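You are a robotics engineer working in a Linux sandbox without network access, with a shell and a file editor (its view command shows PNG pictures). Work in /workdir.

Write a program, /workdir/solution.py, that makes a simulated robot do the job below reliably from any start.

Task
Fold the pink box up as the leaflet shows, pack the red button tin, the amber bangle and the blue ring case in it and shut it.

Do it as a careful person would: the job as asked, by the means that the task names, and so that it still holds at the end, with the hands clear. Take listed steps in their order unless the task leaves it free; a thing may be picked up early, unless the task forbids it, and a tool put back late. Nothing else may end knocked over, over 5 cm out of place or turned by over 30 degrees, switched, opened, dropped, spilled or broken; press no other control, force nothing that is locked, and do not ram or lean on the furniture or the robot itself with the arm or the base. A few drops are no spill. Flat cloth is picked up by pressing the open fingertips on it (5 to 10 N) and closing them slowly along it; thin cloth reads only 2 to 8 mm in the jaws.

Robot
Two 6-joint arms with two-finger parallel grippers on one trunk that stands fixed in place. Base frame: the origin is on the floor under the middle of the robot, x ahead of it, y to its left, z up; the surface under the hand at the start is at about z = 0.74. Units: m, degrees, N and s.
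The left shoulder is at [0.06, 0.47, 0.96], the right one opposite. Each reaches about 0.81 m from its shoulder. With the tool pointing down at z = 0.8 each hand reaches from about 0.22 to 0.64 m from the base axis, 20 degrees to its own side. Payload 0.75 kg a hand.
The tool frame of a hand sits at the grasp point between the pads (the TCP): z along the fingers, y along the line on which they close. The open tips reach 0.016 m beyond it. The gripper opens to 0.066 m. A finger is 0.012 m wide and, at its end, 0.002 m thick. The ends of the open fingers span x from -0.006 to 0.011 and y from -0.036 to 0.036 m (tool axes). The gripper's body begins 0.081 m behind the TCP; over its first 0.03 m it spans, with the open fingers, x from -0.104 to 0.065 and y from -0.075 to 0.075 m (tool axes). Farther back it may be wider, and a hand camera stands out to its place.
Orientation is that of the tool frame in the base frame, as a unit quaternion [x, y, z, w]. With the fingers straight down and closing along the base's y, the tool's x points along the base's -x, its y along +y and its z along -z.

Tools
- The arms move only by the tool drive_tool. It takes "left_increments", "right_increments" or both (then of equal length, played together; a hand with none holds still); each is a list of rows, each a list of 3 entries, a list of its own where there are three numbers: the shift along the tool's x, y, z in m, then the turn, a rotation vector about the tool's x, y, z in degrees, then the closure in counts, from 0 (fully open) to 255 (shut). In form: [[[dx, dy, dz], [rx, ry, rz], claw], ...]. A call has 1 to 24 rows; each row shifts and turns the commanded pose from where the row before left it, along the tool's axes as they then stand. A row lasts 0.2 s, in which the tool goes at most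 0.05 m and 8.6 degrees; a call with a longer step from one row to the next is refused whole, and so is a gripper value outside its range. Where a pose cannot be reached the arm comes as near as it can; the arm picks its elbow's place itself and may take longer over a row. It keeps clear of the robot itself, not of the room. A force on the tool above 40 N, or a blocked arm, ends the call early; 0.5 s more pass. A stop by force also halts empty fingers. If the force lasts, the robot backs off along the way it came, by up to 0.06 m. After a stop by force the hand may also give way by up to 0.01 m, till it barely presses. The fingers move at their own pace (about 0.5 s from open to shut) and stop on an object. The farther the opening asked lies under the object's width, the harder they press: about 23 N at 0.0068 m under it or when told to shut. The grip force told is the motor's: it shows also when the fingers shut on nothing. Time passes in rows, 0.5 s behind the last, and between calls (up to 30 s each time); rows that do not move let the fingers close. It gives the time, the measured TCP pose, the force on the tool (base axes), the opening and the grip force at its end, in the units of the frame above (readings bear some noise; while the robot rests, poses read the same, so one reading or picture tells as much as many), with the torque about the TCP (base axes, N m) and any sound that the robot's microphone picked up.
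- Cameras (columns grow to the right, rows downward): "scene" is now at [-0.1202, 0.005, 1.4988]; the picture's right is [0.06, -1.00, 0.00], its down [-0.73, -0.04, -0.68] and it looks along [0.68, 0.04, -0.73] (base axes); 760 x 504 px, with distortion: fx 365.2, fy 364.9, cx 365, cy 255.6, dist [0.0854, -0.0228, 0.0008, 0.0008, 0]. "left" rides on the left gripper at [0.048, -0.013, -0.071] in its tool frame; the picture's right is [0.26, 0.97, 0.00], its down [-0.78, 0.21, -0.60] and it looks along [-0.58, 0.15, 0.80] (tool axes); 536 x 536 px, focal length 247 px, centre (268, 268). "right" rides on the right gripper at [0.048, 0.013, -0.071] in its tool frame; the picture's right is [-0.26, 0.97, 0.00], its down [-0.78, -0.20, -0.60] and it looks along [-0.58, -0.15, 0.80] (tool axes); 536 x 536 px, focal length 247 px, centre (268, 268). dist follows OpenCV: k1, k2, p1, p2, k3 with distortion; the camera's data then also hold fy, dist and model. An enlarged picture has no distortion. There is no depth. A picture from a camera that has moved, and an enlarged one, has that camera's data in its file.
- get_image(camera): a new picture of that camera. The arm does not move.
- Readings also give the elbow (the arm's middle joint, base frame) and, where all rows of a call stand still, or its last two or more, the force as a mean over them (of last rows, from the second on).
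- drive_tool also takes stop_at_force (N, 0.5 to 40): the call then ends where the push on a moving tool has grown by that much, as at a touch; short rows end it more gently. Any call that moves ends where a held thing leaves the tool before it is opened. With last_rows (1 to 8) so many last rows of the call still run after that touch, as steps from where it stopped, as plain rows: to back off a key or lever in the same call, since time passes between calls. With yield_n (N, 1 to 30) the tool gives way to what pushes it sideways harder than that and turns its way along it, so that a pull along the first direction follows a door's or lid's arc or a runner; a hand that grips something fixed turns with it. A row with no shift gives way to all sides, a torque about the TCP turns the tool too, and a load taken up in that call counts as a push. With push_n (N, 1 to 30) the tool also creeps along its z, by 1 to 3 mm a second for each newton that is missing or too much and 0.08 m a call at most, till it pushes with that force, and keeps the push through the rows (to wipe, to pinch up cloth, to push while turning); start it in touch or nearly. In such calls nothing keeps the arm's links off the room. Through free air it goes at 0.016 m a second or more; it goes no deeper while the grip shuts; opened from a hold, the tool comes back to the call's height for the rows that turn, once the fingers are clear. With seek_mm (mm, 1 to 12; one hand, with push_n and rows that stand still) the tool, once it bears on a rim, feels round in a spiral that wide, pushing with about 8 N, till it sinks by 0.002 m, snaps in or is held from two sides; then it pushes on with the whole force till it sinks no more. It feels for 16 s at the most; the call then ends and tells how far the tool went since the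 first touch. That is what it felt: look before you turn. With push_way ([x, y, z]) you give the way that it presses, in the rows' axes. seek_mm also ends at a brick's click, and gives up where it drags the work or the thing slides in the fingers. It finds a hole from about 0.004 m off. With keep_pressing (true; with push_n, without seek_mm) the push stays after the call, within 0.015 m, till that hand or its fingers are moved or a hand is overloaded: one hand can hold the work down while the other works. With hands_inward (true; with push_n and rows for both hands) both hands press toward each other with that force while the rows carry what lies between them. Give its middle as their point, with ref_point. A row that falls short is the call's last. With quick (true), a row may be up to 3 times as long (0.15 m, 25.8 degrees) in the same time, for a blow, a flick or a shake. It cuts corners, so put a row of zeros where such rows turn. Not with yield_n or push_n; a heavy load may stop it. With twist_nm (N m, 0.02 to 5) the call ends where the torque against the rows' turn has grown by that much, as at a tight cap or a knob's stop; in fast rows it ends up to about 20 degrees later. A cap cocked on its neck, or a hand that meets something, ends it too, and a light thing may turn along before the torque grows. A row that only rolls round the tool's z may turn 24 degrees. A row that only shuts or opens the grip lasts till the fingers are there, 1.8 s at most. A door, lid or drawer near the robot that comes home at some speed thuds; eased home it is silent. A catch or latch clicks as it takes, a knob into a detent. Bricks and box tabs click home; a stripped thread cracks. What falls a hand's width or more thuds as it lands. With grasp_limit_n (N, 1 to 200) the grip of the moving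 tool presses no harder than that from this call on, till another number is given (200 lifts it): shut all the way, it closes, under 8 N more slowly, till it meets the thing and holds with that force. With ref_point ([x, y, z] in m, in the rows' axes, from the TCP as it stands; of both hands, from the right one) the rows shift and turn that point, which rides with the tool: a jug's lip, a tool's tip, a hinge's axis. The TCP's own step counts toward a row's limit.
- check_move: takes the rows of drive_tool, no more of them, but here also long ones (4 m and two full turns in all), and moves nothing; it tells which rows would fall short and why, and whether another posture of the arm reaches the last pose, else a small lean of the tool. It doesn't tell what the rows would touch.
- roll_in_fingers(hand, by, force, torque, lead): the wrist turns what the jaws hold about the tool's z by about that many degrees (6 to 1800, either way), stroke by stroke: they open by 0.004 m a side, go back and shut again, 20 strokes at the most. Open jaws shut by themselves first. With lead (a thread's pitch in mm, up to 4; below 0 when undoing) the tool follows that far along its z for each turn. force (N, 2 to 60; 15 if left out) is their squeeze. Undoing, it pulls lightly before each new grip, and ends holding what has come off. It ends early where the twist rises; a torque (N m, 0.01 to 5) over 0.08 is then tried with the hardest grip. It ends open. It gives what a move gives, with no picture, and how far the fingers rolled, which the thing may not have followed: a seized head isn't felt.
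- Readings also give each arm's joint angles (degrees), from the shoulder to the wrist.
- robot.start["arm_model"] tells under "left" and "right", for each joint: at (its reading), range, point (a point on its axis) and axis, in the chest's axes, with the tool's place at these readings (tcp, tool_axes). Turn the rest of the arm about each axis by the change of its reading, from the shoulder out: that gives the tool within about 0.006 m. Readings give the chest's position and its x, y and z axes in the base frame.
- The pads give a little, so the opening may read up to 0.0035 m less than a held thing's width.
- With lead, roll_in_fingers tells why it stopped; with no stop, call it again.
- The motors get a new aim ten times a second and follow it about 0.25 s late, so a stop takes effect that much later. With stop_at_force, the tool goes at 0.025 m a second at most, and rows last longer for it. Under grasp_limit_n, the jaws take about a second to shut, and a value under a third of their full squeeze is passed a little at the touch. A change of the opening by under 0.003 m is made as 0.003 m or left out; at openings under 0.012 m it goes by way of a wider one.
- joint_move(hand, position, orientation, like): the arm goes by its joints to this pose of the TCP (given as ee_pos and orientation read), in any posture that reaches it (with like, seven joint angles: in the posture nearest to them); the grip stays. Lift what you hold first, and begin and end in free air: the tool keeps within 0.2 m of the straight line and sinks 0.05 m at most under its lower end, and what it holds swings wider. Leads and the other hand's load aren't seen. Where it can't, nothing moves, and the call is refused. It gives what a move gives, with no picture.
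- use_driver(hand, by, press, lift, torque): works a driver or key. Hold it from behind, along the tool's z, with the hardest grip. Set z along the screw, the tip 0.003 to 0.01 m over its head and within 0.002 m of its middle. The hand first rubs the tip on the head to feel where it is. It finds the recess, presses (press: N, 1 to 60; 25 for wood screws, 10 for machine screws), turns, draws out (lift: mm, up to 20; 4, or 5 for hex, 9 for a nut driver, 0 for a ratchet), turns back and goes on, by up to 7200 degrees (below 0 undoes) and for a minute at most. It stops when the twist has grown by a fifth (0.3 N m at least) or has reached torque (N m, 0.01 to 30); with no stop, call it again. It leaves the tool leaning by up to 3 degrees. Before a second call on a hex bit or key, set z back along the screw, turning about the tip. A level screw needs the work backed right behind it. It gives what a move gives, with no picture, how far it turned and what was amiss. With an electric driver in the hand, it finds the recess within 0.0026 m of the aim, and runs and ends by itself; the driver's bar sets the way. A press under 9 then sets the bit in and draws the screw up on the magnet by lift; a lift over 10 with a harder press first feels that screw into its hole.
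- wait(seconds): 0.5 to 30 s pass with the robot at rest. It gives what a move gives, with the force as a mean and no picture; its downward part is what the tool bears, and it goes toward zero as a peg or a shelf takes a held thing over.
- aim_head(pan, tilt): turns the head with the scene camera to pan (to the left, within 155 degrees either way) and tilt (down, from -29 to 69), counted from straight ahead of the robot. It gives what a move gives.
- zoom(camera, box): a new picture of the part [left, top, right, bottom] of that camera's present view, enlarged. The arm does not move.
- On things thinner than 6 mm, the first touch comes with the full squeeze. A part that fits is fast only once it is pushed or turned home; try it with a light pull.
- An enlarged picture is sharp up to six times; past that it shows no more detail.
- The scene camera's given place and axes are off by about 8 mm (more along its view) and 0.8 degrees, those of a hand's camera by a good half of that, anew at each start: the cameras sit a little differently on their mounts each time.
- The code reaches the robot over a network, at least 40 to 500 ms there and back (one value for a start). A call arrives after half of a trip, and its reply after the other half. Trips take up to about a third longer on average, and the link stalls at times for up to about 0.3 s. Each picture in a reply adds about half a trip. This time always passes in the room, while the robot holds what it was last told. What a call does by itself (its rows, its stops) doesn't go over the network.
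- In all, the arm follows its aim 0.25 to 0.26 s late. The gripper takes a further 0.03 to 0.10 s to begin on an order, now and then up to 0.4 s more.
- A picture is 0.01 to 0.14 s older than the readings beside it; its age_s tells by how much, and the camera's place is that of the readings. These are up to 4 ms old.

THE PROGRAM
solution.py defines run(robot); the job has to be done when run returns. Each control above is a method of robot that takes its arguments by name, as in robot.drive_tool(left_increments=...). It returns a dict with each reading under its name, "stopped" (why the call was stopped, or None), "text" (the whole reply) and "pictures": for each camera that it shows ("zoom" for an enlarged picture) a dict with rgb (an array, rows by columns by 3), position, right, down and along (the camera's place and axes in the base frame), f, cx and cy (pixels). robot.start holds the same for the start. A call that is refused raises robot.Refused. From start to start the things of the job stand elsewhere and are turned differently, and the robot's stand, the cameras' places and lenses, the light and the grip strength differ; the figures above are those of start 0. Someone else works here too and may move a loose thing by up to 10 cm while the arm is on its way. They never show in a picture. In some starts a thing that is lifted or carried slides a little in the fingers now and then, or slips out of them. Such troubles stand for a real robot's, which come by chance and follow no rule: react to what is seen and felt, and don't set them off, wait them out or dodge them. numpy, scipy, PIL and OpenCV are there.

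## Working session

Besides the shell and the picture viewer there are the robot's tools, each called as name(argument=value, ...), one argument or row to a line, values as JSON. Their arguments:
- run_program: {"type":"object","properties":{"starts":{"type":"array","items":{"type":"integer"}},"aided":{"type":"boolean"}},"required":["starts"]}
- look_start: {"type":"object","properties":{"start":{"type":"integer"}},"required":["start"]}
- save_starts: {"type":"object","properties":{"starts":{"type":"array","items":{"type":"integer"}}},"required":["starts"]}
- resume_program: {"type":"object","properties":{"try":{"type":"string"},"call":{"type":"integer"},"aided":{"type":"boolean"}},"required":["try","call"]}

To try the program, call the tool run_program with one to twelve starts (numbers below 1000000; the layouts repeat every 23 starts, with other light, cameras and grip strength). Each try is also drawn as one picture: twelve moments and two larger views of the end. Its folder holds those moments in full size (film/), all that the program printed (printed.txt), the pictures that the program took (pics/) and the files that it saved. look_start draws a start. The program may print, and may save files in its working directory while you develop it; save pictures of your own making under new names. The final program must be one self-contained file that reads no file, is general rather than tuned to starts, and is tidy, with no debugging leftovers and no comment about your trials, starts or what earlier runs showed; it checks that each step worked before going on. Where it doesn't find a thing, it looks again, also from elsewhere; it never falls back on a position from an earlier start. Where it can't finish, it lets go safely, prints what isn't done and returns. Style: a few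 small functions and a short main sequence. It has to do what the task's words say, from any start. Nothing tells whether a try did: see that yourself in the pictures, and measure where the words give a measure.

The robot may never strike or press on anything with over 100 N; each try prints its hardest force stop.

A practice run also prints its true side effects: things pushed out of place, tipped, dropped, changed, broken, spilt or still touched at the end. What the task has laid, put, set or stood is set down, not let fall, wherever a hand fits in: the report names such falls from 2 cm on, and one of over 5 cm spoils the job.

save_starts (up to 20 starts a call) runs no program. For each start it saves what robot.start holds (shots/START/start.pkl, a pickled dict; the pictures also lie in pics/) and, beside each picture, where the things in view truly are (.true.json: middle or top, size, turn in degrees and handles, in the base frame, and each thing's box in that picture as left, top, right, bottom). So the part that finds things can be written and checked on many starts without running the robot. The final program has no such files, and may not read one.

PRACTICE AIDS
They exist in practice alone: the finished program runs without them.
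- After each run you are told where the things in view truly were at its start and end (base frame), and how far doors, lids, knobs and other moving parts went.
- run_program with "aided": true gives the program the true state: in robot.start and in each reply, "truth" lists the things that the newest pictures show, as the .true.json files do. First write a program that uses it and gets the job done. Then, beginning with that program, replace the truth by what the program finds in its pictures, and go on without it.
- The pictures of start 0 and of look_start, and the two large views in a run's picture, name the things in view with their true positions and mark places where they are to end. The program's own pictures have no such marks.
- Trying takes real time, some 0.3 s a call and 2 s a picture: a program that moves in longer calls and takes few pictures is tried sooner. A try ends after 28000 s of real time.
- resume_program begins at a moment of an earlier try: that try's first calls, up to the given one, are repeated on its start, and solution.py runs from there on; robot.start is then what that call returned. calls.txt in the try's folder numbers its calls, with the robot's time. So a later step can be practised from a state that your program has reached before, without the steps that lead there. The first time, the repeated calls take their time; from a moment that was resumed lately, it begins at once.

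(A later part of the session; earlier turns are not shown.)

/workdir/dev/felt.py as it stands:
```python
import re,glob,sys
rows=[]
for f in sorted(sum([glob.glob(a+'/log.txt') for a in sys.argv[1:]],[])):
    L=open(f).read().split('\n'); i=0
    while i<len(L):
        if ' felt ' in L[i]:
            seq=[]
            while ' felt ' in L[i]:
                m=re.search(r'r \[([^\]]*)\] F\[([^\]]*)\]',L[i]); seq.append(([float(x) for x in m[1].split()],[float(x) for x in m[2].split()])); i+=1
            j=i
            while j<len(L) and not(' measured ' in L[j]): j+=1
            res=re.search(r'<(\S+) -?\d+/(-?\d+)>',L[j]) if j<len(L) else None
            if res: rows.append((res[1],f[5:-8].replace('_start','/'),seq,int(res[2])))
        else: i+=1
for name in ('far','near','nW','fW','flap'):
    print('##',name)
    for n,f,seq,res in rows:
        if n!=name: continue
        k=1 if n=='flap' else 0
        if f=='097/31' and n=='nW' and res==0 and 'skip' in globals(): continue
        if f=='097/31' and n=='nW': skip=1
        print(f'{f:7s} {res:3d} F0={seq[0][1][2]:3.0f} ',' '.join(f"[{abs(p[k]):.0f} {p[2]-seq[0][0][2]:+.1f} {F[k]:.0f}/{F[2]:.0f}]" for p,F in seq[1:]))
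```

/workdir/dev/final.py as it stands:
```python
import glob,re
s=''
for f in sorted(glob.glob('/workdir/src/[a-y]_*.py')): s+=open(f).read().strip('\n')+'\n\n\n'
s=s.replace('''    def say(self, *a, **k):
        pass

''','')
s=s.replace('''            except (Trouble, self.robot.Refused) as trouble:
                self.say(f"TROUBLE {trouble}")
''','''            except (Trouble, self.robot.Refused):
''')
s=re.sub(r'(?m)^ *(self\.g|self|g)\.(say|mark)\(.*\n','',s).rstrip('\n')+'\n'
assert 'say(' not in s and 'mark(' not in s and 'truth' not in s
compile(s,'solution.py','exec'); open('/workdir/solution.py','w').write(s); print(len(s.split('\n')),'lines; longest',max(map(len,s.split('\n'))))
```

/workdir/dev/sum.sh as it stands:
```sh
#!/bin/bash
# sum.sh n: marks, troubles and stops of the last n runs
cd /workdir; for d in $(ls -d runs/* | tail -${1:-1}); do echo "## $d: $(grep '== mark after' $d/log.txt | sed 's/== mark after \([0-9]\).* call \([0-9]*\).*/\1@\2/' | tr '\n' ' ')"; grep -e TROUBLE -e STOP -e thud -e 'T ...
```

run_program(
  starts=[54,55,56,57,69,70,74,76],
  aided=true,
)

```text
start 54: the program ran to its end; ended at 2012 s after 918 calls; force stops 0; side effects: none; picture: runs/103_start54/film.png
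truly, at the start (base frame, m): pink box middle [0.379, -0.226, 0.741], turned 172.0 degrees; red button tin middle [0.475, 0.165, 0.749], turned 167.0 degrees; pink box inside top [0.379, -0.227, 0.742], turned 172.0 degrees; amber bangle middle [0.492, 0.082, 0.749], turned 175.0 degrees; blue ring case middle [0.333, 0.042, 0.752], turned 116.0 degrees; pink box right front ear middle [0.281, -0.109, 0.741], turned to -0.0 degrees (shut 90.0, open 0.0); pink box front wall middle [0.393, -0.124, 0.741], turned to -0.0 degrees (shut 90.0, open 0.0); pink box wall top middle [0.397, -0.096, 0.741], turned to -0.0 degrees (shut 90.0, open 0.0); pink box inner wall middle [0.401, -0.067, 0.741], turned to -0.0 degrees (shut 90.0, open 0.0); pink box right side middle [0.267, -0.21, 0.741], turned to -0.0 degrees (shut 90.0, open 0.0); pink box left front ear middle [0.504, -0.14, 0.741], turned to -0.0 degrees (shut 90.0, open 0.0); pink box right back ear middle [0.254, -0.311, 0.741], turned to 0.0 degrees (shut 90.0, open 0.0); pink box left side middle [0.49, -0.241, 0.741], turned to -0.0 degrees (shut 90.0, open 0.0); pink box back wall middle [0.365, -0.327, 0.741], turned to -0.0 degrees (shut 90.0, open 0.0); small folded orange t-shirt middle [0.39, 0.335, 0.771], turned -89.0 degrees; small folded blue t-shirt middle [0.393, 0.34, 0.75], turned -91.0 degrees
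truly, at the end (base frame, m): pink box middle [0.362, -0.034, 0.741], turned 178.0 degrees; blue ring case middle [0.407, -0.015, 0.755], turned 88.0 degrees; small folded orange t-shirt middle [0.39, 0.335, 0.771], turned -89.0 degrees; small folded blue t-shirt middle [0.393, 0.34, 0.75], turned -91.0 degrees; pink box wall top middle [0.364, 0.04, 0.794], turned to 88.9 degrees (shut 90.0, open 0.0); pink box right front ear middle [0.306, 0.041, 0.768], turned to 89.6 degrees (shut 90.0, open 0.0); pink box front wall middle [0.364, 0.042, 0.768], turned to 89.5 degrees (shut 90.0, open 0.0); pink box right back ear middle [0.302, -0.105, 0.768], turned to 89.6 degrees (shut 90.0, open 0.0); pink box inner wall middle [0.364, 0.036, 0.768], turned to 90.3 degrees (shut 90.0, open 0.0); pink box lid flap middle [0.363, 0.033, 0.77], turned to 88.6 degrees (shut 90.0, open 0.0); pink box back wall middle [0.36, -0.109, 0.768], turned to 89.2 degrees (shut 90.0, open 0.0)
truly, parts that move: pink box right front ear turns from 90 (shut) to 0 (open) degrees: -0 at the start, -18.6 to 150.4 on the way, 89.6 at the end; pink box front wall turns from 90 (shut) to 0 (open) degrees: -0 at the start, -2.9 to 90.6 on the way, 89.5 at the end; pink box wall top turns from 90 (shut) to 0 (open) degrees: -0 at the start, -0.2 to 99.6 on the way, 88.9 at the end; pink box inner wall turns from 90 (shut) to 0 (open) degrees: -0 at the start, -0 to 107.1 on the way, 90.3 at the end; pink box right side turns from 90 (shut) to 0 (open) degrees: -0 at the start, -0 to 144.8 on the way, 89.3 at the end; pink box left front ear turns from 90 (shut) to 0 (open) degrees: -0 at the start, -23.2 to 149.5 on the way, 89.6 at the end; pink box right back ear turns from 90 (shut) to 0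 (open) degrees: 0 at the start, -18.5 to 149.5 on the way, 89.6 at the end; pink box left side turns from 90 (shut) to 0 (open) degrees: -0 at the start, -0 to 145.7 on the way, 89.4 at the end

start 55: the program ran to its end; ended at 2022 s after 851 calls; force stops 1, the hardest at 40 N; side effects: none; picture: runs/103_start55/film.png
truly, at the start (base frame, m): pink box middle [0.479, -0.169, 0.741], turned -150.0 degrees; red button tin middle [0.591, 0.023, 0.749], turned 149.0 degrees; pink box inside top [0.48, -0.171, 0.742], turned -150.0 degrees; amber bangle middle [0.391, 0.115, 0.749], turned 139.0 degrees; blue ring case middle [0.587, 0.188, 0.752], turned 14.0 degrees; pink box right side middle [0.382, -0.226, 0.741], turned to -0.0 degrees (shut 90.0, open 0.0); pink box right front ear middle [0.331, -0.138, 0.741], turned to -0.0 degrees (shut 90.0, open 0.0); pink box front wall middle [0.428, -0.081, 0.741], turned to -0.0 degrees (shut 90.0, open 0.0); pink box wall top middle [0.413, -0.056, 0.741], turned to -0.0 degrees (shut 90.0, open 0.0); pink box right back ear middle [0.433, -0.314, 0.741], turned to 0.0 degrees (shut 90.0, open 0.0); pink box inner wall middle [0.399, -0.031, 0.741], turned to -0.0 degrees (shut 90.0, open 0.0); pink box back wall middle [0.531, -0.257, 0.741], turned to -0.0 degrees (shut 90.0, open 0.0); pink box left side middle [0.576, -0.112, 0.741], turned to -0.0 degrees (shut 90.0, open 0.0); pink box left front ear middle [0.525, -0.024, 0.741], turned to -0.0 degrees (shut 90.0, open 0.0); pink box right lid wing middle [0.493, -0.396, 0.741], turned to 0.0 degrees (shut 90.0, open 0.0); pink box left back ear middle [0.627, -0.2, 0.741], turned to 0.0 degrees (shut 90.0, open 0.0)
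truly, at the end (base frame, m): pink box middle [0.36, -0.034, 0.741], turned 180.0 degrees; blue ring case middle [0.399, -0.013, 0.755], turned 1.0 degrees; small folded orange t-shirt middle [0.44, 0.385, 0.771], turned -89.0 degrees; small folded blue t-shirt middle [0.443, 0.389, 0.75], turned -91.0 degrees; pink box wall top middle [0.36, 0.039, 0.794], turned to 87.2 degrees (shut 90.0, open 0.0); pink box right front ear middle [0.303, 0.04, 0.768], turned to 89.6 degrees (shut 90.0, open 0.0); pink box front wall middle [0.36, 0.042, 0.768], turned to 89.5 degrees (shut 90.0, open 0.0); pink box right back ear middle [0.302, -0.106, 0.768], turned to 89.5 degrees (shut 90.0, open 0.0); pink box inner wall middle [0.36, 0.036, 0.768], turned to 92.0 degrees (shut 90.0, open 0.0); pink box back wall middle [0.359, -0.11, 0.768], turned to 87.7 degrees (shut 90.0, open 0.0); pink box lid flap middle [0.36, 0.032, 0.77], turned to 86.9 degrees (shut 90.0, open 0.0)
truly, parts that move: pink box right side turns from 90 (shut) to 0 (open) degrees: -0 at the start, -0 to 148.7 on the way, 89.5 at the end; pink box right front ear turns from 90 (shut) to 0 (open) degrees: -0 at the start, -29.5 to 150 on the way, 89.6 at the end; pink box front wall turns from 90 (shut) to 0 (open) degrees: -0 at the start, -0.8 to 90.6 on the way, 89.5 at the end; pink box wall top turns from 90 (shut) to 0 (open) degrees: -0 at the start, -0.1 to 100.2 on the way, 87.2 at the end; pink box right back ear turns from 90 (shut) to 0 (open) degrees: 0 at the start, -29.4 to 149.7 on the way, 89.5 at the end; pink box inner wall turns from 90 (shut) to 0 (open) degrees: -0 at the start, -0 to 108.3 on the way, 92 at the end; pink box back wall turns from 90 (shut) to 0 (open) degrees: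 -0 at the start, -0.6 to 90.5 on the way, 87.7 at the end; pink box left side turns from 90 (shut) to 0 (open) degrees: -0 at the start, -0 to 144 on the way, 89.4 at the end

start 56: the program ran to its end; ended at 1904 s after 857 calls; force stops 0; side effects: none; picture: runs/103_start56/film.png
truly, at the start (base frame, m): pink box middle [0.334, -0.114, 0.741], turned 170.0 degrees; red button tin middle [0.309, 0.134, 0.749], turned 148.0 degrees; pink box inside top [0.334, -0.116, 0.742], turned 170.0 degrees; amber bangle middle [0.544, 0.18, 0.749], turned -74.0 degrees; blue ring case middle [0.415, 0.179, 0.752], turned -21.0 degrees; pink box front wall middle [0.352, -0.014, 0.741], turned to -0.0 degrees (shut 90.0, open 0.0); pink box wall top middle [0.358, 0.015, 0.741], turned to -0.0 degrees (shut 90.0, open 0.0); pink box right side middle [0.223, -0.094, 0.741], turned to -0.0 degrees (shut 90.0, open 0.0); pink box left side middle [0.445, -0.134, 0.741], turned to -0.0 degrees (shut 90.0, open 0.0); pink box back wall middle [0.316, -0.215, 0.741], turned to -0.0 degrees (shut 90.0, open 0.0); pink box inner wall middle [0.363, 0.043, 0.741], turned to -0.0 degrees (shut 90.0, open 0.0); pink box right front ear middle [0.242, 0.006, 0.741], turned to -0.0 degrees (shut 90.0, open 0.0); pink box left front ear middle [0.463, -0.034, 0.741], turned to -0.0 degrees (shut 90.0, open 0.0); pink box right back ear middle [0.205, -0.194, 0.741], turned to 0.0 degrees (shut 90.0, open 0.0); pink box left back ear middle [0.426, -0.234, 0.741], turned to 0.0 degrees (shut 90.0, open 0.0); pink box lid middle [0.298, -0.31, 0.741], turned to -0.0 degrees (shut 90.0, open 0.0)
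truly, at the end (base frame, m): pink box middle [0.359, -0.037, 0.741], turned 179.0 degrees; blue ring case middle [0.403, -0.018, 0.755], turned -2.0 degrees; small folded orange t-shirt middle [0.39, 0.435, 0.771], turned -89.0 degrees; small folded blue t-shirt middle [0.393, 0.439, 0.75], turned -91.0 degrees; pink box wall top middle [0.361, 0.037, 0.794], turned to 87.5 degrees (shut 90.0, open 0.0); pink box right front ear middle [0.303, 0.038, 0.768], turned to 89.6 degrees (shut 90.0, open 0.0); pink box right back ear middle [0.3, -0.108, 0.768], turned to 89.5 degrees (shut 90.0, open 0.0); pink box front wall middle [0.361, 0.039, 0.768], turned to 89.5 degrees (shut 90.0, open 0.0); pink box inner wall middle [0.361, 0.033, 0.768], turned to 91.7 degrees (shut 90.0, open 0.0); pink box back wall middle [0.357, -0.113, 0.768], turned to 88.3 degrees (shut 90.0, open 0.0); pink box lid flap middle [0.361, 0.029, 0.77], turned to 87.6 degrees (shut 90.0, open 0.0)
truly, parts that move: pink box front wall turns from 90 (shut) to 0 (open) degrees: -0 at the start, -2.8 to 90.5 on the way, 89.5 at the end; pink box wall top turns from 90 (shut) to 0 (open) degrees: -0 at the start, -0.1 to 99.4 on the way, 87.5 at the end; pink box right side turns from 90 (shut) to 0 (open) degrees: -0 at the start, -0 to 137.2 on the way, 89.3 at the end; pink box left side turns from 90 (shut) to 0 (open) degrees: -0 at the start, -0 to 144.7 on the way, 90 at the end; pink box back wall turns from 90 (shut) to 0 (open) degrees: -0 at the start, -0.6 to 90.5 on the way, 88.3 at the end; pink box inner wall turns from 90 (shut) to 0 (open) degrees: -0 at the start, -0 to 109 on the way, 91.7 at the end; pink box right front ear turns from 90 (shut) to 0 (open) degrees: -0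 at the start, -5.3 to 150.8 on the way, 89.6 at the end; pink box left front ear turns from 90 (shut) to 0 (open) degrees: -0 at the start, -20.3 to 150 on the way, 89.6 at the end

start 57: the program ran to its end; ended at 2089 s after 855 calls; force stops 0; side effects: none; picture: runs/103_start57/film.png
truly, at the start (base frame, m): pink box middle [0.398, -0.001, 0.741], turned 150.0 degrees; red button tin middle [0.265, 0.164, 0.749], turned 130.0 degrees; pink box inside top [0.397, -0.003, 0.742], turned 150.0 degrees; amber bangle middle [0.626, 0.319, 0.749], turned -151.0 degrees; blue ring case middle [0.347, 0.337, 0.752], turned 178.0 degrees; pink box back wall middle [0.348, -0.09, 0.741], turned to -0.0 degrees (shut 90.0, open 0.0); pink box right side middle [0.3, 0.054, 0.741], turned to -0.0 degrees (shut 90.0, open 0.0); pink box right back ear middle [0.25, -0.034, 0.741], turned to 0.0 degrees (shut 90.0, open 0.0); small folded orange t-shirt middle [0.39, 0.535, 0.771], turned -89.0 degrees; pink box lid middle [0.299, -0.175, 0.741], turned to -0.0 degrees (shut 90.0, open 0.0); pink box left back ear middle [0.446, -0.145, 0.741], turned to 0.0 degrees (shut 90.0, open 0.0); pink box left side middle [0.496, -0.057, 0.741], turned to -0.0 degrees (shut 90.0, open 0.0); small folded blue t-shirt middle [0.393, 0.539, 0.75], turned -91.0 degrees; pink box front wall middle [0.448, 0.087, 0.741], turned to -0.0 degrees (shut 90.0, open 0.0); pink box right lid wing middle [0.209, -0.128, 0.741], turned to 0.0 degrees (shut 90.0, open 0.0); pink box right front ear middle [0.35, 0.143, 0.741], turned to -0.0 degrees (shut 90.0, open 0.0)
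truly, at the end (base frame, m): pink box middle [0.355, -0.037, 0.741], turned 179.0 degrees; blue ring case middle [0.398, -0.017, 0.755], turned 179.0 degrees; small folded orange t-shirt middle [0.39, 0.535, 0.771], turned -89.0 degrees; small folded blue t-shirt middle [0.393, 0.539, 0.75], turned -91.0 degrees; pink box wall top middle [0.356, 0.036, 0.794], turned to 85.5 degrees (shut 90.0, open 0.0); pink box right front ear middle [0.299, 0.037, 0.767], turned to 89.6 degrees (shut 90.0, open 0.0); pink box front wall middle [0.356, 0.039, 0.768], turned to 89.5 degrees (shut 90.0, open 0.0); pink box right back ear middle [0.296, -0.109, 0.767], turned to 89.6 degrees (shut 90.0, open 0.0); pink box inner wall middle [0.356, 0.033, 0.768], turned to 93.7 degrees (shut 90.0, open 0.0); pink box lid flap middle [0.356, 0.03, 0.771], turned to 88.8 degrees (shut 90.0, open 0.0); pink box back wall middle [0.353, -0.113, 0.768], turned to 88.9 degrees (shut 90.0, open 0.0)
truly, parts that move: pink box back wall turns from 90 (shut) to 0 (open) degrees: -0 at the start, -1 to 90.5 on the way, 88.9 at the end; pink box right side turns from 90 (shut) to 0 (open) degrees: -0 at the start, -0 to 145.9 on the way, 90 at the end; pink box right back ear turns from 90 (shut) to 0 (open) degrees: 0 at the start, -20.3 to 149.8 on the way, 89.6 at the end; pink box lid turns from 90 (shut) to 0 (open) degrees: -0 at the start, -0.4 to 91.2 on the way, 91.2 at the end; pink box left back ear turns from 90 (shut) to 0 (open) degrees: 0 at the start, -24.5 to 149.8 on the way, 89.5 at the end; pink box left side turns from 90 (shut) to 0 (open) degrees: -0 at the start, -0 to 146.1 on the way, 89.2 at the end; pink box front wall turns from 90 (shut) to 0 (open) degrees: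 -0 at the start, -2.3 to 90.6 on the way, 89.5 at the end; pink box right lid wing turns from 90 (shut) to 0 (open) degrees: 0 at the start, 0 to 151.4 on the way, 90.5 at the end

start 69: the program ran to its end; ended at 1962 s after 874 calls; force stops 0; side effects: none; picture: runs/103_start69/film.png
truly, at the start (base frame, m): pink box middle [0.363, -0.201, 0.741], turned -179.0 degrees; red button tin middle [0.335, 0.09, 0.749], turned -156.0 degrees; pink box inside top [0.363, -0.202, 0.742], turned -179.0 degrees; amber bangle middle [0.491, 0.152, 0.749], turned -136.0 degrees; blue ring case middle [0.355, 0.227, 0.752], turned 24.0 degrees; small folded orange t-shirt middle [0.34, 0.385, 0.771], turned -89.0 degrees; pink box front wall middle [0.362, -0.099, 0.741], turned to -0.0 degrees (shut 90.0, open 0.0); pink box right side middle [0.251, -0.202, 0.741], turned to -0.0 degrees (shut 90.0, open 0.0); pink box right front ear middle [0.249, -0.1, 0.741], turned to -0.0 degrees (shut 90.0, open 0.0); pink box wall top middle [0.361, -0.069, 0.741], turned to -0.0 degrees (shut 90.0, open 0.0); small folded blue t-shirt middle [0.343, 0.389, 0.75], turned -91.0 degrees; pink box inner wall middle [0.361, -0.041, 0.741], turned to -0.0 degrees (shut 90.0, open 0.0); pink box back wall middle [0.365, -0.303, 0.741], turned to -0.0 degrees (shut 90.0, open 0.0); pink box left side middle [0.476, -0.199, 0.741], turned to -0.0 degrees (shut 90.0, open 0.0); pink box left front ear middle [0.474, -0.097, 0.741], turned to -0.0 degrees (shut 90.0, open 0.0); pink box right back ear middle [0.253, -0.304, 0.741], turned to 0.0 degrees (shut 90.0, open 0.0)
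truly, at the end (base frame, m): pink box middle [0.363, -0.036, 0.741], turned 179.0 degrees; red button tin middle [0.328, -0.02, 0.752], turned -155.0 degrees; pink box inside top [0.363, -0.037, 0.742], turned 179.0 degrees; amber bangle middle [0.37, -0.072, 0.751], turned -133.0 degrees; blue ring case middle [0.408, -0.018, 0.755], turned 89.0 degrees; small folded orange t-shirt middle [0.34, 0.385, 0.771], turned -89.0 degrees; small folded blue t-shirt middle [0.343, 0.389, 0.75], turned -91.0 degrees; pink box wall top middle [0.364, 0.037, 0.794], turned to 92.0 degrees (shut 90.0, open 0.0); pink box right front ear middle [0.307, 0.038, 0.768], turned to 89.6 degrees (shut 90.0, open 0.0); pink box front wall middle [0.364, 0.04, 0.768], turned to 89.5 degrees (shut 90.0, open 0.0); pink box right back ear middle [0.304, -0.108, 0.768], turned to 89.5 degrees (shut 90.0, open 0.0); pink box inner wall middle [0.364, 0.034, 0.768], turned to 87.2 degrees (shut 90.0, open 0.0); pink box lid flap middle [0.364, 0.03, 0.773], turned to 87.9 degrees (shut 90.0, open 0.0); pink box back wall middle [0.362, -0.113, 0.768], turned to 87.6 degrees (shut 90.0, open 0.0); pink box left back ear middle [0.42, -0.11, 0.768], turned to 89.5 degrees (shut 90.0, open 0.0)
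truly, parts that move: pink box front wall turns from 90 (shut) to 0 (open) degrees: -0 at the start, -1.9 to 90.6 on the way, 89.5 at the end; pink box right side turns from 90 (shut) to 0 (open) degrees: -0 at the start, -0 to 145.3 on the way, 89.7 at the end; pink box right front ear turns from 90 (shut) to 0 (open) degrees: -0 at the start, -19.7 to 150.1 on the way, 89.6 at the end; pink box wall top turns from 90 (shut) to 0 (open) degrees: -0 at the start, -0.2 to 100.2 on the way, 92 at the end; pink box inner wall turns from 90 (shut) to 0 (open) degrees: -0 at the start, -0 to 108.5 on the way, 87.2 at the end; pink box back wall turns from 90 (shut) to 0 (open) degrees: -0 at the start, -1.1 to 90.5 on the way, 87.6 at the end; pink box left side turns from 90 (shut) to 0 (open) degrees: -0 at the start, -0 to 145.2 on the way, 89.4 at the end; pink box left front ear turns from 90 (shut) to 0 (open) degrees: -0 at the start, -21.7 to 148.8 on the way, 89.6 at the end

start 70: the program ran to its end; ended at 1845 s after 829 calls; force stops 0; side effects: none; picture: runs/103_start70/film.png
truly, at the start (base frame, m): pink box middle [0.304, -0.015, 0.741], turned -170.0 degrees; red button tin middle [0.305, 0.264, 0.749], turned 89.0 degrees; pink box inside top [0.304, -0.017, 0.742], turned -170.0 degrees; amber bangle middle [0.472, 0.141, 0.749], turned -92.0 degrees; blue ring case middle [0.476, 0.233, 0.752], turned -130.0 degrees; pink box back wall middle [0.321, -0.116, 0.741], turned to -0.0 degrees (shut 90.0, open 0.0); pink box left back ear middle [0.432, -0.095, 0.741], turned to 0.0 degrees (shut 90.0, open 0.0); pink box left side middle [0.415, 0.004, 0.741], turned to -0.0 degrees (shut 90.0, open 0.0); pink box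 lid middle [0.338, -0.212, 0.741], turned to 0.0 degrees (shut 90.0, open 0.0); pink box right back ear middle [0.211, -0.135, 0.741], turned to 0.0 degrees (shut 90.0, open 0.0); pink box right side middle [0.193, -0.035, 0.741], turned to -0.0 degrees (shut 90.0, open 0.0); pink box left lid wing middle [0.44, -0.197, 0.741], turned to 0.0 degrees (shut 90.0, open 0.0); pink box front wall middle [0.286, 0.085, 0.741], turned to -0.0 degrees (shut 90.0, open 0.0); small folded orange t-shirt middle [0.34, 0.435, 0.771], turned -89.0 degrees; pink box left front ear middle [0.397, 0.105, 0.741], turned to -0.0 degrees (shut 90.0, open 0.0); pink box right lid wing middle [0.238, -0.233, 0.741], turned to 0.0 degrees (shut 90.0, open 0.0)
truly, at the end (base frame, m): pink box middle [0.359, -0.032, 0.741], turned 179.0 degrees; blue ring case middle [0.403, -0.013, 0.755], turned -92.0 degrees; small folded orange t-shirt middle [0.34, 0.435, 0.771], turned -89.0 degrees; small folded blue t-shirt middle [0.343, 0.439, 0.75], turned -91.0 degrees; pink box wall top middle [0.36, 0.041, 0.794], turned to 86.2 degrees (shut 90.0, open 0.0); pink box right front ear middle [0.303, 0.042, 0.768], turned to 89.6 degrees (shut 90.0, open 0.0); pink box front wall middle [0.36, 0.044, 0.768], turned to 89.5 degrees (shut 90.0, open 0.0); pink box inner wall middle [0.36, 0.038, 0.768], turned to 93.0 degrees (shut 90.0, open 0.0); pink box lid flap middle [0.36, 0.035, 0.772], turned to 90.4 degrees (shut 90.0, open 0.0); pink box right back ear middle [0.3, -0.104, 0.768], turned to 89.8 degrees (shut 90.0, open 0.0); pink box back wall middle [0.357, -0.107, 0.768], turned to 90.2 degrees (shut 90.0, open 0.0)
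truly, parts that move: pink box back wall turns from 90 (shut) to 0 (open) degrees: -0 at the start, -0.8 to 90.5 on the way, 90.2 at the end; pink box left back ear turns from 90 (shut) to 0 (open) degrees: 0 at the start, -26.2 to 150.3 on the way, 89.7 at the end; pink box left side turns from 90 (shut) to 0 (open) degrees: -0 at the start, -0 to 146.8 on the way, 89.2 at the end; pink box lid turns from 90 (shut) to 0 (open) degrees: 0 at the start, -0.3 to 89.9 on the way, 89.9 at the end; pink box right back ear turns from 90 (shut) to 0 (open) degrees: 0 at the start, -23 to 150 on the way, 89.8 at the end; pink box right side turns from 90 (shut) to 0 (open) degrees: -0 at the start, -0 to 146.6 on the way, 89.7 at the end; pink box left lid wing turns from 90 (shut) to 0 (open) degrees: 0 at the start, 0 to 157.6 on the way, 93.7 at the end; pink box front wall turns from 90 (shut) to 0 (open) degrees: -0 at the start, -1.6 to 90.5 on the way, 89.5 at the end

start 74: the program ran to its end; ended at 2209 s after 893 calls; force stops 0; side effects: none; picture: runs/103_start74/film.png
truly, at the start (base frame, m): pink box middle [0.416, -0.016, 0.741], turned 178.0 degrees; red button tin middle [0.443, 0.26, 0.749], turned -97.0 degrees; pink box inside top [0.416, -0.017, 0.742], turned 178.0 degrees; amber bangle middle [0.56, 0.28, 0.749], turned -93.0 degrees; blue ring case middle [0.59, 0.191, 0.752], turned 130.0 degrees; pink box right side middle [0.303, -0.012, 0.741], turned to -0.0 degrees (shut 90.0, open 0.0); pink box right back ear middle [0.3, -0.114, 0.741], turned to 0.0 degrees (shut 90.0, open 0.0); pink box back wall middle [0.413, -0.118, 0.741], turned to -0.0 degrees (shut 90.0, open 0.0); pink box right front ear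 middle [0.306, 0.09, 0.741], turned to -0.0 degrees (shut 90.0, open 0.0); pink box front wall middle [0.419, 0.086, 0.741], turned to -0.0 degrees (shut 90.0, open 0.0); small folded orange t-shirt middle [0.44, 0.485, 0.771], turned -89.0 degrees; pink box inner wall middle [0.421, 0.144, 0.741], turned to -0.0 degrees (shut 90.0, open 0.0); pink box right lid wing middle [0.307, -0.215, 0.741], turned to 0.0 degrees (shut 90.0, open 0.0); pink box wall top middle [0.42, 0.115, 0.741], turned to -0.0 degrees (shut 90.0, open 0.0); pink box lid middle [0.409, -0.215, 0.741], turned to 0.0 degrees (shut 90.0, open 0.0); pink box left side middle [0.528, -0.019, 0.741], turned to -0.0 degrees (shut 90.0, open 0.0)
truly, at the end (base frame, m): pink box middle [0.357, -0.033, 0.741], turned 179.0 degrees; blue ring case middle [0.396, -0.016, 0.755], turned 178.0 degrees; small folded orange t-shirt middle [0.44, 0.485, 0.771], turned -89.0 degrees; small folded blue t-shirt middle [0.443, 0.49, 0.75], turned -91.0 degrees; pink box wall top middle [0.359, 0.04, 0.794], turned to 88.2 degrees (shut 90.0, open 0.0); pink box right front ear middle [0.301, 0.041, 0.768], turned to 89.6 degrees (shut 90.0, open 0.0); pink box front wall middle [0.359, 0.043, 0.768], turned to 89.5 degrees (shut 90.0, open 0.0); pink box right back ear middle [0.298, -0.105, 0.768], turned to 89.5 degrees (shut 90.0, open 0.0); pink box lid flap middle [0.358, 0.033, 0.774], turned to 88.8 degrees (shut 90.0, open 0.0); pink box inner wall middle [0.358, 0.036, 0.768], turned to 91.0 degrees (shut 90.0, open 0.0); pink box back wall middle [0.355, -0.11, 0.768], turned to 88.2 degrees (shut 90.0, open 0.0)
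truly, parts that move: pink box right side turns from 90 (shut) to 0 (open) degrees: -0 at the start, -0 to 137.5 on the way, 89.6 at the end; pink box right back ear turns from 90 (shut) to 0 (open) degrees: 0 at the start, -3.5 to 149.8 on the way, 89.5 at the end; pink box back wall turns from 90 (shut) to 0 (open) degrees: -0 at the start, -0.8 to 90.5 on the way, 88.2 at the end; pink box right front ear turns from 90 (shut) to 0 (open) degrees: -0 at the start, -3.5 to 149.4 on the way, 89.6 at the end; pink box front wall turns from 90 (shut) to 0 (open) degrees: -0 at the start, -2.1 to 90.7 on the way, 89.5 at the end; pink box inner wall turns from 90 (shut) to 0 (open) degrees: -0 at the start, -0 to 106.3 on the way, 91 at the end; pink box right lid wing turns from 90 (shut) to 0 (open) degrees: 0 at the start, 0 to 147.7 on the way, 88 at the end; pink box wall top turns from 90 (shut) to 0 (open) degrees: -0 at the start, -0.1 to 99.4 on the way, 88.2 at the end

start 76: the program ran to its end; ended at 2104 s after 827 calls; force stops 0; side effects: none; picture: runs/103_start76/film.png
truly, at the start (base frame, m): pink box middle [0.395, -0.124, 0.741], turned 153.0 degrees; red button tin middle [0.482, 0.183, 0.749], turned -37.0 degrees; pink box inside top [0.394, -0.126, 0.742], turned 153.0 degrees; amber bangle middle [0.603, 0.213, 0.749], turned 78.0 degrees; blue ring case middle [0.323, 0.161, 0.752], turned 178.0 degrees; pink box right side middle [0.295, -0.072, 0.741], turned to -0.0 degrees (shut 90.0, open 0.0); pink box right back ear middle [0.248, -0.163, 0.741], turned to 0.0 degrees (shut 90.0, open 0.0); pink box back wall middle [0.348, -0.215, 0.741], turned to -0.0 degrees (shut 90.0, open 0.0); pink box right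 front ear middle [0.342, 0.018, 0.741], turned to -0.0 degrees (shut 90.0, open 0.0); pink box front wall middle [0.441, -0.034, 0.741], turned to -0.0 degrees (shut 90.0, open 0.0); small folded orange t-shirt middle [0.39, 0.435, 0.771], turned -89.0 degrees; pink box right lid wing middle [0.21, -0.257, 0.741], turned to 0.0 degrees (shut 90.0, open 0.0); pink box lid middle [0.303, -0.301, 0.741], turned to -0.0 degrees (shut 90.0, open 0.0); pink box left side middle [0.495, -0.176, 0.741], turned to -0.0 degrees (shut 90.0, open 0.0); pink box wall top middle [0.455, -0.008, 0.741], turned to -0.0 degrees (shut 90.0, open 0.0); pink box left back ear middle [0.448, -0.266, 0.741], turned to 0.0 degrees (shut 90.0, open 0.0)
truly, at the end (base frame, m): pink box middle [0.359, -0.041, 0.741], turned 180.0 degrees; blue ring case middle [0.4, -0.018, 0.755], turned 90.0 degrees; small folded orange t-shirt middle [0.39, 0.435, 0.771], turned -89.0 degrees; small folded blue t-shirt middle [0.393, 0.439, 0.75], turned -91.0 degrees; pink box wall top middle [0.359, 0.032, 0.794], turned to 85.5 degrees (shut 90.0, open 0.0); pink box right front ear middle [0.302, 0.032, 0.768], turned to 89.6 degrees (shut 90.0, open 0.0); pink box front wall middle [0.359, 0.035, 0.768], turned to 89.5 degrees (shut 90.0, open 0.0); pink box right back ear middle [0.301, -0.113, 0.768], turned to 89.8 degrees (shut 90.0, open 0.0); pink box inner wall middle [0.359, 0.029, 0.768], turned to 93.7 degrees (shut 90.0, open 0.0); pink box lid flap middle [0.359, 0.026, 0.772], turned to 90.5 degrees (shut 90.0, open 0.0); pink box back wall middle [0.358, -0.116, 0.768], turned to 90.3 degrees (shut 90.0, open 0.0)
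truly, parts that move: pink box right side turns from 90 (shut) to 0 (open) degrees: -0 at the start, -0 to 139.8 on the way, 89.6 at the end; pink box right back ear turns from 90 (shut) to 0 (open) degrees: 0 at the start, -12.1 to 150.1 on the way, 89.8 at the end; pink box back wall turns from 90 (shut) to 0 (open) degrees: -0 at the start, -0.6 to 90.5 on the way, 90.3 at the end; pink box right front ear turns from 90 (shut) to 0 (open) degrees: -0 at the start, -12.2 to 150 on the way, 89.6 at the end; pink box front wall turns from 90 (shut) to 0 (open) degrees: -0 at the start, -2.1 to 90.6 on the way, 89.5 at the end; pink box right lid wing turns from 90 (shut) to 0 (open) degrees: 0 at the start, 0 to 151.6 on the way, 90.5 at the end; pink box lid turns from 90 (shut) to 0 (open) degrees: -0 at the start, -0.3 to 89.7 on the way, 89.7 at the end; pink box left side turns from 90 (shut) to 0 (open) degrees: -0 at the start, -0 to 142.3 on the way, 89.2 at the end
```

```bash
cd /workdir; dev/sum.sh 8 6; python3 dev/felt.py 'runs/103_*' | grep -v -e '^103/[0-9]* *[12][0-9] F0=[^[]*\[[^[]*\[[^[]*$'; for d in runs/103_*; do grep measured $d/log.txt | tail -1 | cut -c1-120; done
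```

```text
## runs/103_start54: 0@22 1@63 2@95 3@370 4@461 5@546 6@805 7@869 8@918 
## runs/103_start55: 0@22 1@52 2@84 3@314 4@406 5@484 6@746 7@806 8@851 
   STOP 223  5 (right hand):  at 40 N 
## runs/103_start56: 0@22 1@36 2@60 3@280 4@372 5@451 6@738 7@809 8@857 
769 TROUBLE the red button tin has moved 
## runs/103_start57: 0@22 1@36 2@68 3@325 4@407 5@485 6@750 7@809 8@855 
## runs/103_start69: 0@22 1@48 2@72 3@311 4@394 5@474 6@761 7@829 8@874 
805 TROUBLE the blue ring case has moved 
## runs/103_start70: 0@22 1@37 2@69 3@284 4@366 5@449 6@723 7@784 8@829 
## runs/103_start74: 0@22 1@25 2@57 3@348 4@428 5@513 6@782 7@848 8@893 
## runs/103_start76: 0@22 1@25 2@73 3@290 4@373 5@455 6@714 7@780 8@827 
## far
103/54    6 F0= 12  [142 -0.1 -5/8] [132 +0.0 6/3]
103/56    8 F0=  9  [141 +0.1 -6/7] [131 +0.5 6/2]
103/70    8 F0= 10  [142 +0.1 -3/5] [130 +0.1 6/2]
103/74    8 F0=  6  [141 +0.2 -5/6] [130 +0.3 5/2]
## near
103/55   20 F0= 13  [145 +0.0 1/5] [144 -0.1 -13/14] [128 +0.6 -0/-1]
103/56   24 F0= 15  [144 -0.1 1/7] [139 -0.1 -10/11] [128 -0.1 -1/1]
103/57   24 F0= 14  [146 +0.0 1/5] [141 -0.2 -11/12] [128 +0.9 -2/0]
103/69   23 F0= 11  [146 +0.1 0/6] [143 +0.2 -10/11] [129 +0.8 -0/1]
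103/70   24 F0= 17  [143 -0.1 1/5] [142 -0.1 -13/15] [126 +1.1 -0/0]
103/74    0 F0= 11  [147 +0.1 2/5] [140 -0.1 -9/10] [130 +0.5 -1/0]
103/74   24 F0= 12  [147 +0.1 2/3] [136 +0.1 -5/6] [131 +0.1 -4/4]
103/76   14 F0= 11  [146 -0.2 2/5] [140 +0.1 -8/9] [129 +0.2 -2/1]
## nW
103/54   30 F0= 17  [134 -0.1 1/4] [119 -0.2 -2/3]
103/55    9 F0= 10  [133 -0.1 -1/8] [131 -0.2 -17/20] [114 +1.1 -1/0]
103/56    7 F0= 12  [133 +0.3 -1/10] [132 +0.0 -14/17] [116 +1.6 -1/2]
103/69    6 F0=  9  [135 -0.2 -1/6] [134 -0.2 -17/20] [129 +0.4 -1/-0] [116 -0.1 -5/5]
103/74    0 F0=  8  [135 -0.2 2/2] [119 +0.1 -2/2]
103/74    8 F0= 13  [135 +0.2 2/4] [122 +0.1 -3/2]
## fW
103/54    0 F0=  9  [128 +0.1 -3/3] [113 +0.3 3/0]
103/54    3 F0=  7  [128 +0.3 -5/4] [117 +0.2 6/3]
103/56    7 F0=  6  [127 -0.2 -8/6] [116 +0.1 6/1]
103/70    6 F0= 10  [131 +0.2 -5/6] [121 +0.1 5/2]
103/74    9 F0=  6  [127 +0.2 -3/2] [117 +0.1 4/0]
103/76    6 F0=  7  [128 +0.3 -4/0] [117 -0.2 5/1]
## flap
103/56   30 F0=  1  [323 -1.0 1/0] [307 -0.6 -1/1]
103/70   29 F0= 12  [321 -0.2 0/8] [320 +0.0 -15/18] [304 +1.1 -1/-1]
103/74   24 F0=  9  [325 -0.2 2/3] [318 +0.1 -8/15] [308 +1.1 -1/1]
918 measured 326 0.94 0.000 <lid 91/91> <back 88/89> <flap 88/89> at[363 -33  -1] lid=91 flap=89 box[-1 -1  1]-1 
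851 measured 290 0.94 0.000 <lid 98/93> <back 85/88> <flap 82/87> at[360 -34   0] back=88 lid=93 flap=87 box[0 0 1]0 
857 measured 329 0.94 0.000 <lid 92/92> <back 87/88> <flap 86/88> at[361 -35  -1]  box[-2 -2  1]-0 
855 measured 288 0.93 0.000 <lid 94/91> <back 87/89> <flap 84/89> at[360 -33  -1]  box[-5 -4  1]-0 
874 measured 340 0.95 0.000 <lid 92/92> <back 86/88> <flap 82/88> at[362 -34  -1] back=88 lid=92 flap=88 box[ 1 -2  1]-0
829 measured 310 0.95 0.000 <lid 96/90> <back 89/90> <flap 80/90> at[358 -31  -1]  box[ 1 -1  1]-0 
893 measured 341 0.95 0.000 <lid 92/91> <back 86/88> <flap 86/89> at[361 -34  -2] back=88 lid=91 flap=89 box[-4  1  1]1 
827 measured 327 0.95 0.000 <lid 92/90> <back 88/90> <flap 86/90> at[366 -34   1]  box[-7 -7  1]-1 
```

```bash
cd /workdir && python3 dev/final.py && cmp solution.py dev/old/final_a.py; grep -n -e 'open(' -e pickle -e 'print(' -e truth solution.py; sed -n '/the job$/,$p' solution.py
```

```text
1641 lines; longest 120
1639:        print(f"Stopped because {trouble}. Not done: {', '.join(name for name, _ in left)}.")
# ---------------------------------------------------------------- the job


def learn_hands(g):
    """Look at the flat blank with each hand from several sides, to learn how far the arms are off their readings."""
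    x, y, _ = g.belief.place
    for hand, s in (("right", -1), ("left", 1)):
        middle = np.array([np.clip(x, 0.35, 0.4), s * max(s * y, -0.05), TABLE])
        for point, axes in ((mm(-60, 60 * s, 110), aim(15, -90 * s, 90)),
                            (mm(-50, 40 * s, 90), aim(35, -110 * s, 90 - 50 * s)),
                            (mm(20, 50 * s, 80), aim(25, -20 * s, 90 - 90 * s))):
            g.move(hand, [(middle + point - axes @ TIP, axes)], rest=3)
            g.look(hand)
        g.park(hand)


def find_blank(g):
    """Look for the flat blank ahead, and to the sides if it is not there."""
    for hand in HANDS:
        g.park(hand)
    for pan in (0, -15, 15, 0):
        g.call("aim_head", pan=pan, tilt=54)
        g.scene = g.picture("scene")
        g.search({}, 180)
        with suppress(Trouble):
            g.survey()
            break
    else:
        raise Trouble("the blank is not to be seen")
    learn_hands(g)


def place_blank(g):
    g.survey()
    bring(g, 0.34, -0.15)
    learn_hands(g)
    g.belief.trust_scene()


STEPS = (("finding the blank", find_blank), ("making room", clear_table), ("placing the blank", place_blank),
         ("the side walls", fold_side_walls), ("the ears", fold_all_ears), ("the front wall", fold_front),
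         ("the wings and the flap", fold_wings_and_flap), ("packing", pack_things), ("shutting the lid", shut_box))


def run(robot):
    g, left = Rig(robot), list(STEPS)
    try:
        while left:
            left[0][1](g)
            del left[0]
    except (Trouble, robot.Refused) as trouble:
        print(f"Stopped because {trouble}. Not done: {', '.join(name for name, _ in left)}.")
    g.withdraw()
```

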